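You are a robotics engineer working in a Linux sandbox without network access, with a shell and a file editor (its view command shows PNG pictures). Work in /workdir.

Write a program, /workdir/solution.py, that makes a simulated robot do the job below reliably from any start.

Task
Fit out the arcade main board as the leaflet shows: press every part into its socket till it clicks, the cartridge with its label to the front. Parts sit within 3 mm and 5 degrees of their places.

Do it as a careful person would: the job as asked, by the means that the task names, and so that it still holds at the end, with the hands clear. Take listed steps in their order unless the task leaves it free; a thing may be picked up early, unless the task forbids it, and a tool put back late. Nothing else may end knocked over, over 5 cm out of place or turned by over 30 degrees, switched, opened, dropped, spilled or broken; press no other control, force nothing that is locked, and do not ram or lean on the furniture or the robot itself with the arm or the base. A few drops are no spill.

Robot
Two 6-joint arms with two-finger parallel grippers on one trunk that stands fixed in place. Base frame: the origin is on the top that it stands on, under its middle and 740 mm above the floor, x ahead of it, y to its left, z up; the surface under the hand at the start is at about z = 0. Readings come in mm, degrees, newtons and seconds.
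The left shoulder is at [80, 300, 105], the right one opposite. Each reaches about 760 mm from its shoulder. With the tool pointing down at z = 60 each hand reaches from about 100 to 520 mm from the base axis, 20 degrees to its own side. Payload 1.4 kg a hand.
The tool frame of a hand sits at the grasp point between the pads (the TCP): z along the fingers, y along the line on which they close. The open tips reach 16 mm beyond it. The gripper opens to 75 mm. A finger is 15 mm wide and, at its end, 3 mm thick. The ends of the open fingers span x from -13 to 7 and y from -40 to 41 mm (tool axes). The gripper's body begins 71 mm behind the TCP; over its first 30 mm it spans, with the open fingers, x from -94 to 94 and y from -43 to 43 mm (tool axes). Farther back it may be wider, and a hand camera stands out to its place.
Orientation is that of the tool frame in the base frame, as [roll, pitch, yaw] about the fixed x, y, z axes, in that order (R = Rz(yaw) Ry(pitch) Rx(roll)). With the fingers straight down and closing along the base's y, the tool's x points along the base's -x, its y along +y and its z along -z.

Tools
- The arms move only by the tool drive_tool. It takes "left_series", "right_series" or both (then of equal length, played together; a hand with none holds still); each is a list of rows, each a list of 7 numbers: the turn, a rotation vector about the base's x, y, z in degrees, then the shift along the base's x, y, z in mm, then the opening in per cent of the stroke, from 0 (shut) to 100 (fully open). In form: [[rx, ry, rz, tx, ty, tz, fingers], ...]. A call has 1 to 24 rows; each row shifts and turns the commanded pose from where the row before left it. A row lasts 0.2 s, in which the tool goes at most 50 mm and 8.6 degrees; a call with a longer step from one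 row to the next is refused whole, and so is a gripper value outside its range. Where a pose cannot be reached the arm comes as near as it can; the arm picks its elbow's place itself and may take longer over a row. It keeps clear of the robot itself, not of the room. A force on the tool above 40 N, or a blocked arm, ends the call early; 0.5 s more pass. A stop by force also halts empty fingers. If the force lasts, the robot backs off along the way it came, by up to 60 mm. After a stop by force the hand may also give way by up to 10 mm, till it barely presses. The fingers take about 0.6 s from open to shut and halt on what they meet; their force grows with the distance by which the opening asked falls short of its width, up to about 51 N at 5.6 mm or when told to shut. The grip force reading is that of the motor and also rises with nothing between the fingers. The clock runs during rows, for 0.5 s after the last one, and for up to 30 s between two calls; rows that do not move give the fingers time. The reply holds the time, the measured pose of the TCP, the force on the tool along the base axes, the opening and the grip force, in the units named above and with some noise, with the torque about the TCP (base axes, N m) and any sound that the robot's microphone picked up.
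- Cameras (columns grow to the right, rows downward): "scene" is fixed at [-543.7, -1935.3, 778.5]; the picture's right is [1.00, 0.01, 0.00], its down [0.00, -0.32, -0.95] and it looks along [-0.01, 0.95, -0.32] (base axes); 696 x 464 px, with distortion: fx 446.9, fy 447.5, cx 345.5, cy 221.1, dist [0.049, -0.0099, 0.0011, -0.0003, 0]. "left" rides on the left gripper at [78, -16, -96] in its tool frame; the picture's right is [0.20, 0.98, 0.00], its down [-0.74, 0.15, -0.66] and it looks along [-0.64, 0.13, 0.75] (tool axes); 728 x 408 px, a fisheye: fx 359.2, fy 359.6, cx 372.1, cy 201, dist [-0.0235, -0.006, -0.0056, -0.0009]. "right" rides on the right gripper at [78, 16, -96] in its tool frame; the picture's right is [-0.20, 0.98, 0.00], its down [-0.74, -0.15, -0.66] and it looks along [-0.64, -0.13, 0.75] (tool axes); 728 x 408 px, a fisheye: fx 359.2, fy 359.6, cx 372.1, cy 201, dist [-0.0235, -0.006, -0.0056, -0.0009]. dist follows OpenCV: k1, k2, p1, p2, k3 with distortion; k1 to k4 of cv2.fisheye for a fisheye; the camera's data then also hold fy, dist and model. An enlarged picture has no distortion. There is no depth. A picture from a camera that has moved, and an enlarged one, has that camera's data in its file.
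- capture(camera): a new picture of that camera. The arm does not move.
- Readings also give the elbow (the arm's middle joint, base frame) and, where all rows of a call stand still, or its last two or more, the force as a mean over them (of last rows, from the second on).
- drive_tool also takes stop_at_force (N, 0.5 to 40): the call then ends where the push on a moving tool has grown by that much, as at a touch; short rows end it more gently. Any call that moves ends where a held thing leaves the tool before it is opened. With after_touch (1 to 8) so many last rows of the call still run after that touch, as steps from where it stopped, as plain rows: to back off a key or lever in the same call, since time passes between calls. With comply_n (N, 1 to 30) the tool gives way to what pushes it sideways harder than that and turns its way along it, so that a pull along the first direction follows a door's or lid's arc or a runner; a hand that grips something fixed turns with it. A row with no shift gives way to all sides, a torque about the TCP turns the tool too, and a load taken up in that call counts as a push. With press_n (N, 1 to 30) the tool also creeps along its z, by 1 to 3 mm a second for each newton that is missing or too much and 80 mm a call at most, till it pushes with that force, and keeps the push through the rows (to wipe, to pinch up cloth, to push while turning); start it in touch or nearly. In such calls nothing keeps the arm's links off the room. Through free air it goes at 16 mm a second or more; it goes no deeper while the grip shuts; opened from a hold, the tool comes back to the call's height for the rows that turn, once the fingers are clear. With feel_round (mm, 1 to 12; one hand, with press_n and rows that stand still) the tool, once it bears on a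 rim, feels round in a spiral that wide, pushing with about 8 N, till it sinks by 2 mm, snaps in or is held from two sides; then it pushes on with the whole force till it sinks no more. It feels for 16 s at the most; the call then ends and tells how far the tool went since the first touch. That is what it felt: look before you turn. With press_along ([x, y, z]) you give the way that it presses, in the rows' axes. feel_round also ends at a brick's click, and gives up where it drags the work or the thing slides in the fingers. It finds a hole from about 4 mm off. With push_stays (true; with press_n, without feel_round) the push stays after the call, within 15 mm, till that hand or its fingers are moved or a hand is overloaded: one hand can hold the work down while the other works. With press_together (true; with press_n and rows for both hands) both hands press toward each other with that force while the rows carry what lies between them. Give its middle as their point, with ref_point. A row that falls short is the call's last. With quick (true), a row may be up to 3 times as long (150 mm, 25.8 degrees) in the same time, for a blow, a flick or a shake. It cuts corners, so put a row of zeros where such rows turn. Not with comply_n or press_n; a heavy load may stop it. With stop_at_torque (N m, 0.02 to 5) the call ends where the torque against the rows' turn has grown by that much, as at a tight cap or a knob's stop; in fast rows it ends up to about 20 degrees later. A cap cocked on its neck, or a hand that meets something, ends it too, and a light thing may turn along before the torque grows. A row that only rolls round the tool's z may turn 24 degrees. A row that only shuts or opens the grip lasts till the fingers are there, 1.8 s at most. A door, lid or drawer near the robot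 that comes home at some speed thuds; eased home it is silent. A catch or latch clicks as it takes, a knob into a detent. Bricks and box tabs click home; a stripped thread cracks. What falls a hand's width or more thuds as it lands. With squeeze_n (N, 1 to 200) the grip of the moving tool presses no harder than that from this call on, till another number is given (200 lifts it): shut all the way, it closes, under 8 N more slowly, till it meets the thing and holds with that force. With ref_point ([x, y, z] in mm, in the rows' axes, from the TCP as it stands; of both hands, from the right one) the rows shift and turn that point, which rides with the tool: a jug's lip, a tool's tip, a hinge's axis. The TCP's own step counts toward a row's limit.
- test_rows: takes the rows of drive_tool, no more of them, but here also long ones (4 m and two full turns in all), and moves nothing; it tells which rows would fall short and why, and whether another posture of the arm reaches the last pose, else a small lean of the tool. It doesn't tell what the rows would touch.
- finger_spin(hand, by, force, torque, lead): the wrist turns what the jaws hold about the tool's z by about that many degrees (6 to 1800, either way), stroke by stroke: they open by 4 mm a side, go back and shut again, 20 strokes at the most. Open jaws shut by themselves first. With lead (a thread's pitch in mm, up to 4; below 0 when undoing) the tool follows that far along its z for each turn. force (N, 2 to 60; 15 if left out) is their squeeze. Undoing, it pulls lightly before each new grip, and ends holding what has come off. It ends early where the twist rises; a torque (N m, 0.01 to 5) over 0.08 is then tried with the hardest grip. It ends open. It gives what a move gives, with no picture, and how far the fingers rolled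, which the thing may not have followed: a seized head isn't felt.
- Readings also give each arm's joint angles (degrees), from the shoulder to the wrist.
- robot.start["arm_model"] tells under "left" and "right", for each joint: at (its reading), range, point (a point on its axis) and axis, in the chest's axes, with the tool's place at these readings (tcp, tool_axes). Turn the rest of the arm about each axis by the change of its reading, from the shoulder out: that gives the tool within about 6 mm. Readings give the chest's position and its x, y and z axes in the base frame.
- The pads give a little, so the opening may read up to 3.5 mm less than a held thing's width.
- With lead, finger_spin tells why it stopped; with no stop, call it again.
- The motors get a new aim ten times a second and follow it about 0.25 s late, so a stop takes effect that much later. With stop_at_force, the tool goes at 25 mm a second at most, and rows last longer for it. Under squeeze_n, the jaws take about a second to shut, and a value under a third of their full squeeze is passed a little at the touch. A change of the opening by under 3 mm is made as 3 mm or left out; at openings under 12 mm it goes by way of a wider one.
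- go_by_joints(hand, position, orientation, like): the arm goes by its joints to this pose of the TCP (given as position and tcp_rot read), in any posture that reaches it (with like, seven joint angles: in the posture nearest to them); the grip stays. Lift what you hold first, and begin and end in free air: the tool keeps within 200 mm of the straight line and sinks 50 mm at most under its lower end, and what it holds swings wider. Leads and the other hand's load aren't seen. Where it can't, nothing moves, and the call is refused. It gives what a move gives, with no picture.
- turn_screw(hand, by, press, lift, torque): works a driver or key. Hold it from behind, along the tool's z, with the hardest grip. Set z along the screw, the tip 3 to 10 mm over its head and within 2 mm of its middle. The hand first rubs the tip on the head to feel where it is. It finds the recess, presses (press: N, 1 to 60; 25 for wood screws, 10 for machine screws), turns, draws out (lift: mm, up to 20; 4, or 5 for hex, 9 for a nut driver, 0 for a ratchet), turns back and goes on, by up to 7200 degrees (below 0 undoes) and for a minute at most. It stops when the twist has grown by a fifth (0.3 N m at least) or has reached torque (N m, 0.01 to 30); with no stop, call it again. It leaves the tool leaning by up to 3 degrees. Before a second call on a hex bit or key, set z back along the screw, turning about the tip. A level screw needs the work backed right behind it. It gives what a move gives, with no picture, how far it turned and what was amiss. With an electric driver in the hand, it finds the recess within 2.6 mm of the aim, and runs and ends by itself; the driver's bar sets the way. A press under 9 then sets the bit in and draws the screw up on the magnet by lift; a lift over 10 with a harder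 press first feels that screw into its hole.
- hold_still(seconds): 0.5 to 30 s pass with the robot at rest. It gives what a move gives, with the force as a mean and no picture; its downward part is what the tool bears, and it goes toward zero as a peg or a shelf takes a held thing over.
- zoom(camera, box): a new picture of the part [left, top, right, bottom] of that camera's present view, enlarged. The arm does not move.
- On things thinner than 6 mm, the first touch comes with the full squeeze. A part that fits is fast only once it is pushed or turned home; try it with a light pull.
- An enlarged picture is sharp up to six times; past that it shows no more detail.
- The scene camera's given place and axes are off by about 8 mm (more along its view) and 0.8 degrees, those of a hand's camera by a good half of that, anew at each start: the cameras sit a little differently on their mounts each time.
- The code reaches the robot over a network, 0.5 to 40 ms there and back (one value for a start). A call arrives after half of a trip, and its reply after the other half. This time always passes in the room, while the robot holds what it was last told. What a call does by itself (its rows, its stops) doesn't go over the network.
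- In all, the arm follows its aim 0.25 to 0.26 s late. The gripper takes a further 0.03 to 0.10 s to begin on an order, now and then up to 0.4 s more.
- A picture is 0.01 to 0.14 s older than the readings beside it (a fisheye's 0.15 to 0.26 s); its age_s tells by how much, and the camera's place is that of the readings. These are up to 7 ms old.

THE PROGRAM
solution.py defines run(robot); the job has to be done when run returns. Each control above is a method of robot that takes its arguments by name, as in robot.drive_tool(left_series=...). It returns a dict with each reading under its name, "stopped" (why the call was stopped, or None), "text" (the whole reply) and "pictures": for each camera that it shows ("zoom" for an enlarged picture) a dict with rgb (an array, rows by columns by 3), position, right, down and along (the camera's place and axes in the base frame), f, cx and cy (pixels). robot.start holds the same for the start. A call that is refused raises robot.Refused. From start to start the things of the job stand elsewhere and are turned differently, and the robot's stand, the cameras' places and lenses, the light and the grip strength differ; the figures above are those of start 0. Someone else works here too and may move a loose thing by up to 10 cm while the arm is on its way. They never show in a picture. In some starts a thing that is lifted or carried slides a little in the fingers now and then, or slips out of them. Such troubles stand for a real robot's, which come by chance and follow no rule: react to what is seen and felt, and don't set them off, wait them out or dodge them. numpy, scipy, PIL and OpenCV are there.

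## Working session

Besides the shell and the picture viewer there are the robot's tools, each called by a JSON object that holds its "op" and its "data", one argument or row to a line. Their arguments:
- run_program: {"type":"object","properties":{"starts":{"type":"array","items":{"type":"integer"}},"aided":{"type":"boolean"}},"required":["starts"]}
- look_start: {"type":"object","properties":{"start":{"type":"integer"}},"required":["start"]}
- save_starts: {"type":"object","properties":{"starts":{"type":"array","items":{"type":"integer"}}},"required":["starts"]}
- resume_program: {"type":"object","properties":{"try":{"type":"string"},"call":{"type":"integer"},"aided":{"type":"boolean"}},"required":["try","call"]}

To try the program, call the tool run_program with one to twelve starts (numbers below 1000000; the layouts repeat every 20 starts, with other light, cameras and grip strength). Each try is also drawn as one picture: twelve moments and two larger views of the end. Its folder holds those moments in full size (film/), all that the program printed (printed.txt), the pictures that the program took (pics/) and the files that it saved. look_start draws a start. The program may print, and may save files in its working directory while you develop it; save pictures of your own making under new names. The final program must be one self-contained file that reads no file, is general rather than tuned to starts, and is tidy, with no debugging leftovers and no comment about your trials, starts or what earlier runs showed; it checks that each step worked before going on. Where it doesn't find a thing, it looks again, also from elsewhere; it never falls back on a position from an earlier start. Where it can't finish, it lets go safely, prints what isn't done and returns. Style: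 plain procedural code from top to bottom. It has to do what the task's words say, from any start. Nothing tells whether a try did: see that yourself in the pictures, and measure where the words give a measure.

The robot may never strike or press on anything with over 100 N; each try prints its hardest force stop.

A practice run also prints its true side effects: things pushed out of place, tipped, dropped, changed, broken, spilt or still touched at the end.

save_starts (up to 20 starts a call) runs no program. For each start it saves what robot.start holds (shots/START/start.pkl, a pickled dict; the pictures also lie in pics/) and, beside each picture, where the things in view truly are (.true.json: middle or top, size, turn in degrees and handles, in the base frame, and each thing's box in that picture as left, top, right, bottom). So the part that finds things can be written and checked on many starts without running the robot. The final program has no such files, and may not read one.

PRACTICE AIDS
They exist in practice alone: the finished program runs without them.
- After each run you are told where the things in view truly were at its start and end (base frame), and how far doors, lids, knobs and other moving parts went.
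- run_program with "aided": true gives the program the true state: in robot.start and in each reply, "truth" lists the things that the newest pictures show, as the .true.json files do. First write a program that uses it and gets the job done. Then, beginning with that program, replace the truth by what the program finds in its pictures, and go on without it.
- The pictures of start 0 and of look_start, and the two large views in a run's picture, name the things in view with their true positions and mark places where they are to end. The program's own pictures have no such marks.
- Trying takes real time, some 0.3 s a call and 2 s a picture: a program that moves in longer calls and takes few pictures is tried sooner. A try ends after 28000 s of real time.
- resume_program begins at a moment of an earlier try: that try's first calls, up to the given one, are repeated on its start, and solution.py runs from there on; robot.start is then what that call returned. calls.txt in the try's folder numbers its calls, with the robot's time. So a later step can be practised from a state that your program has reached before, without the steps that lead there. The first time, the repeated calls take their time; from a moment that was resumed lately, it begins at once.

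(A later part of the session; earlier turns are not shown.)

View /tmp/sheet_130.png

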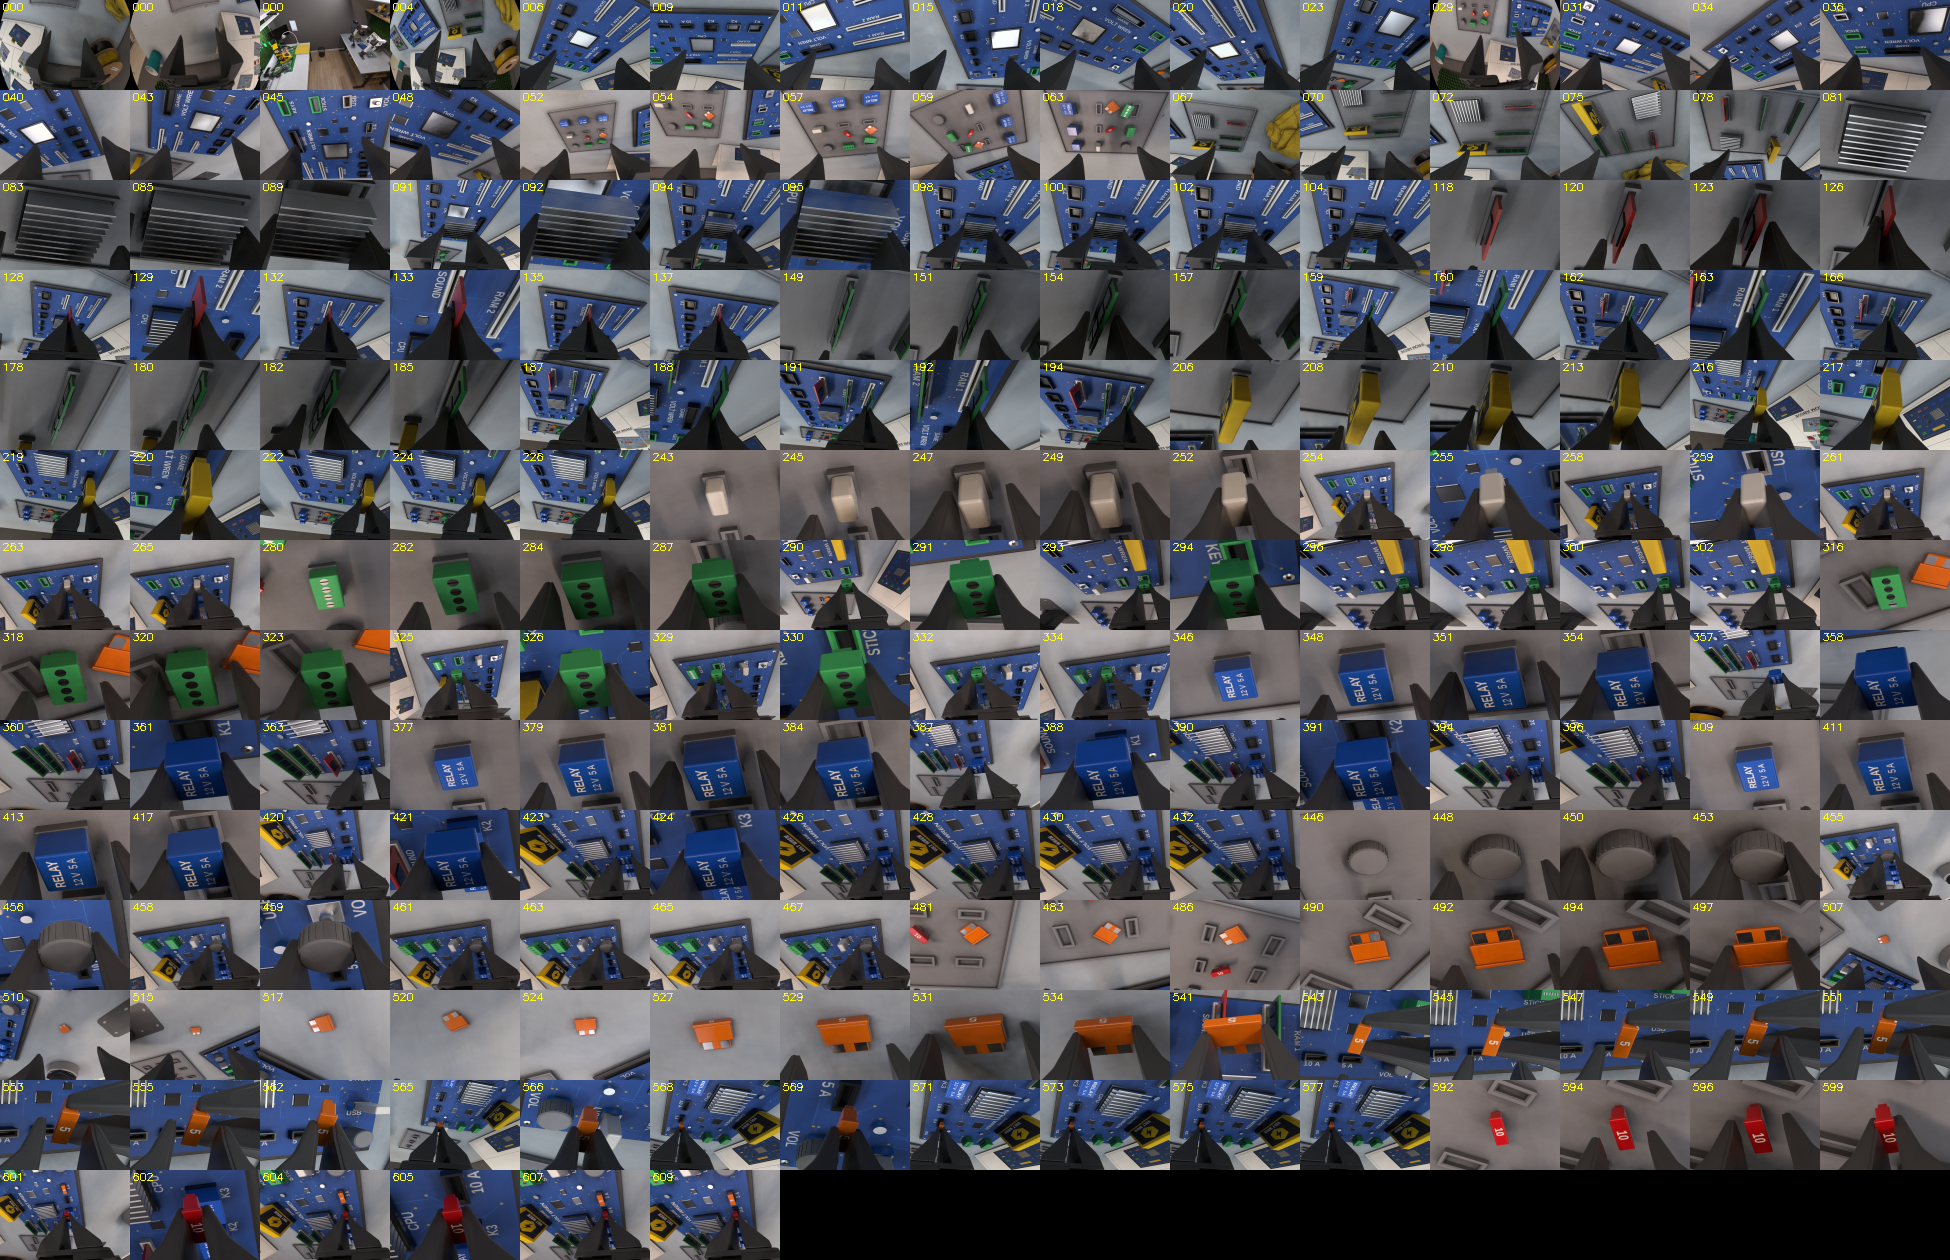

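View /tmp/sheet_150.png

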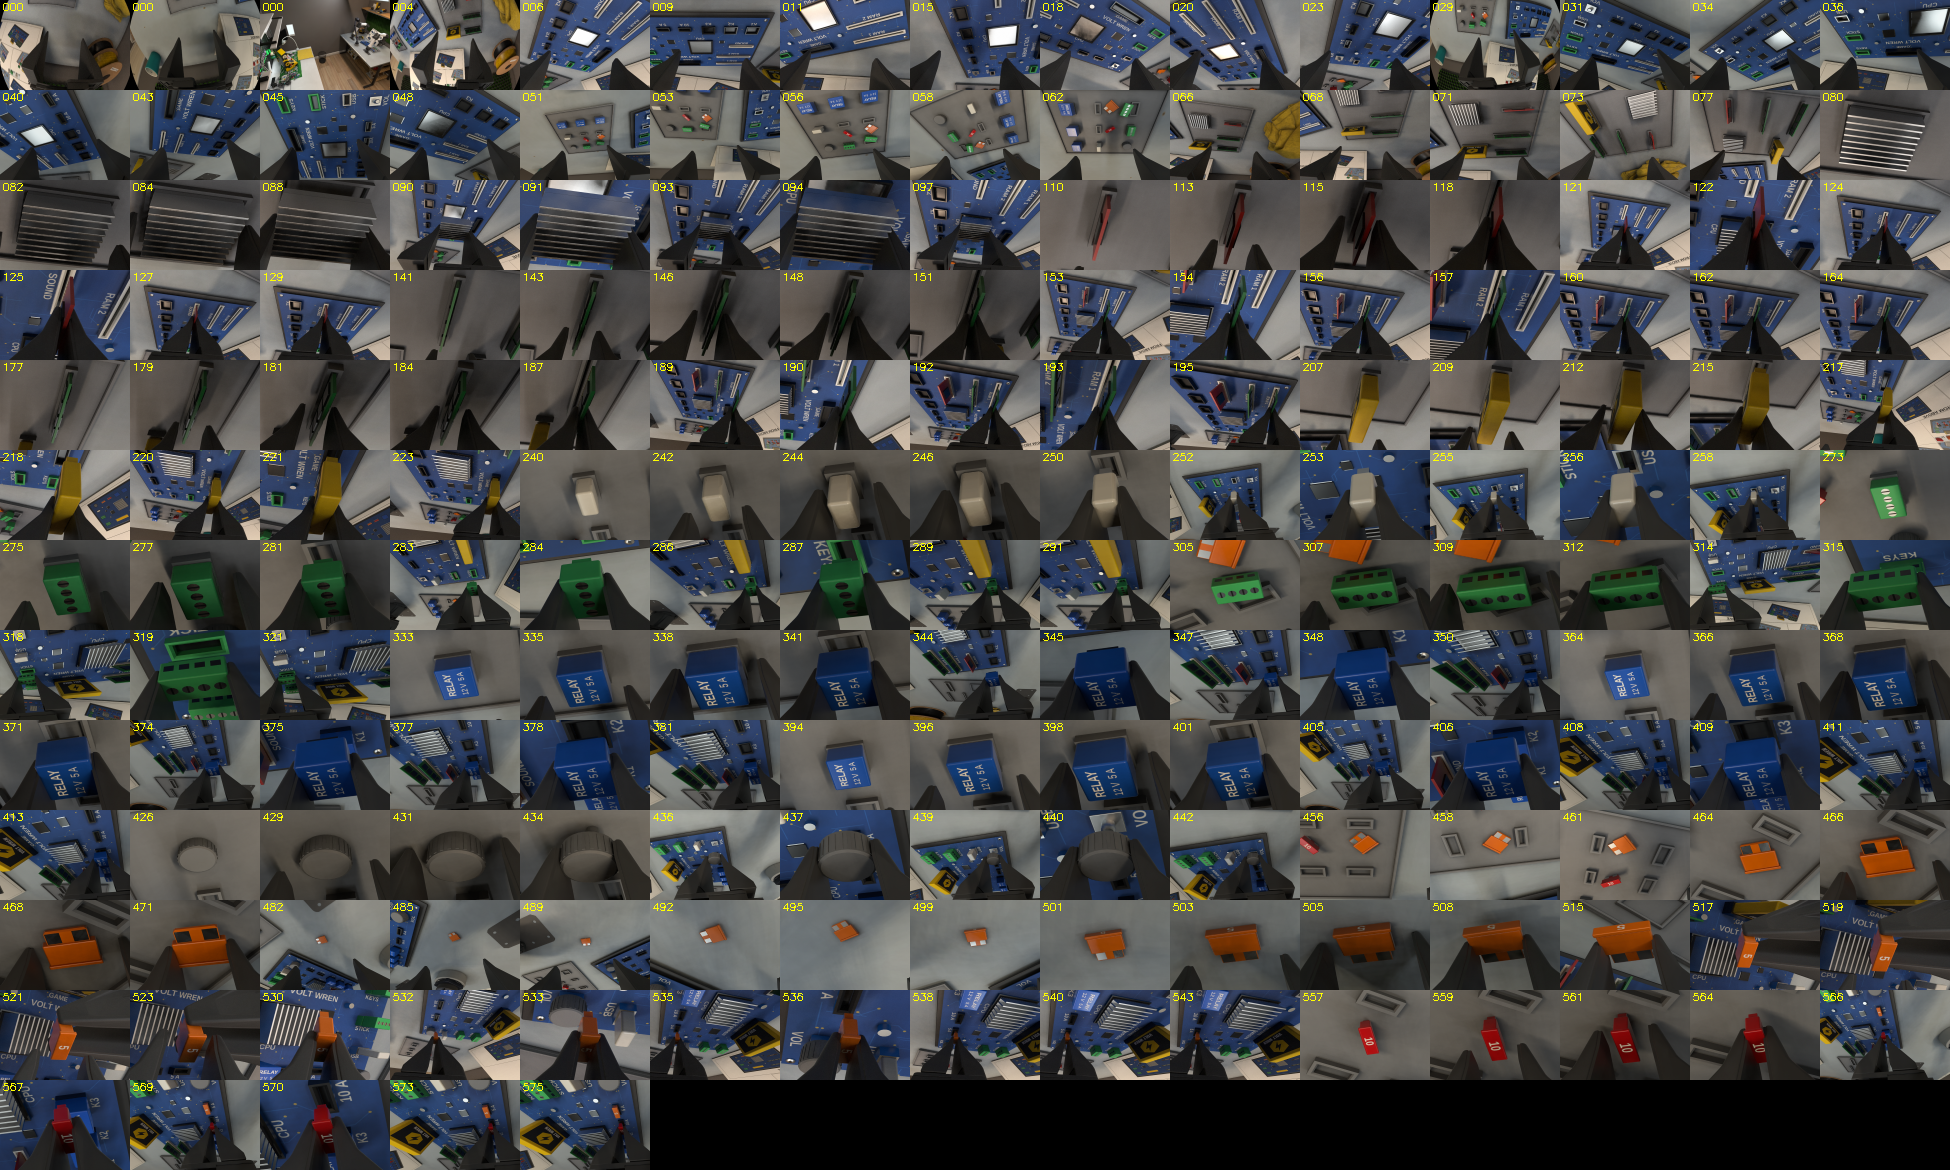

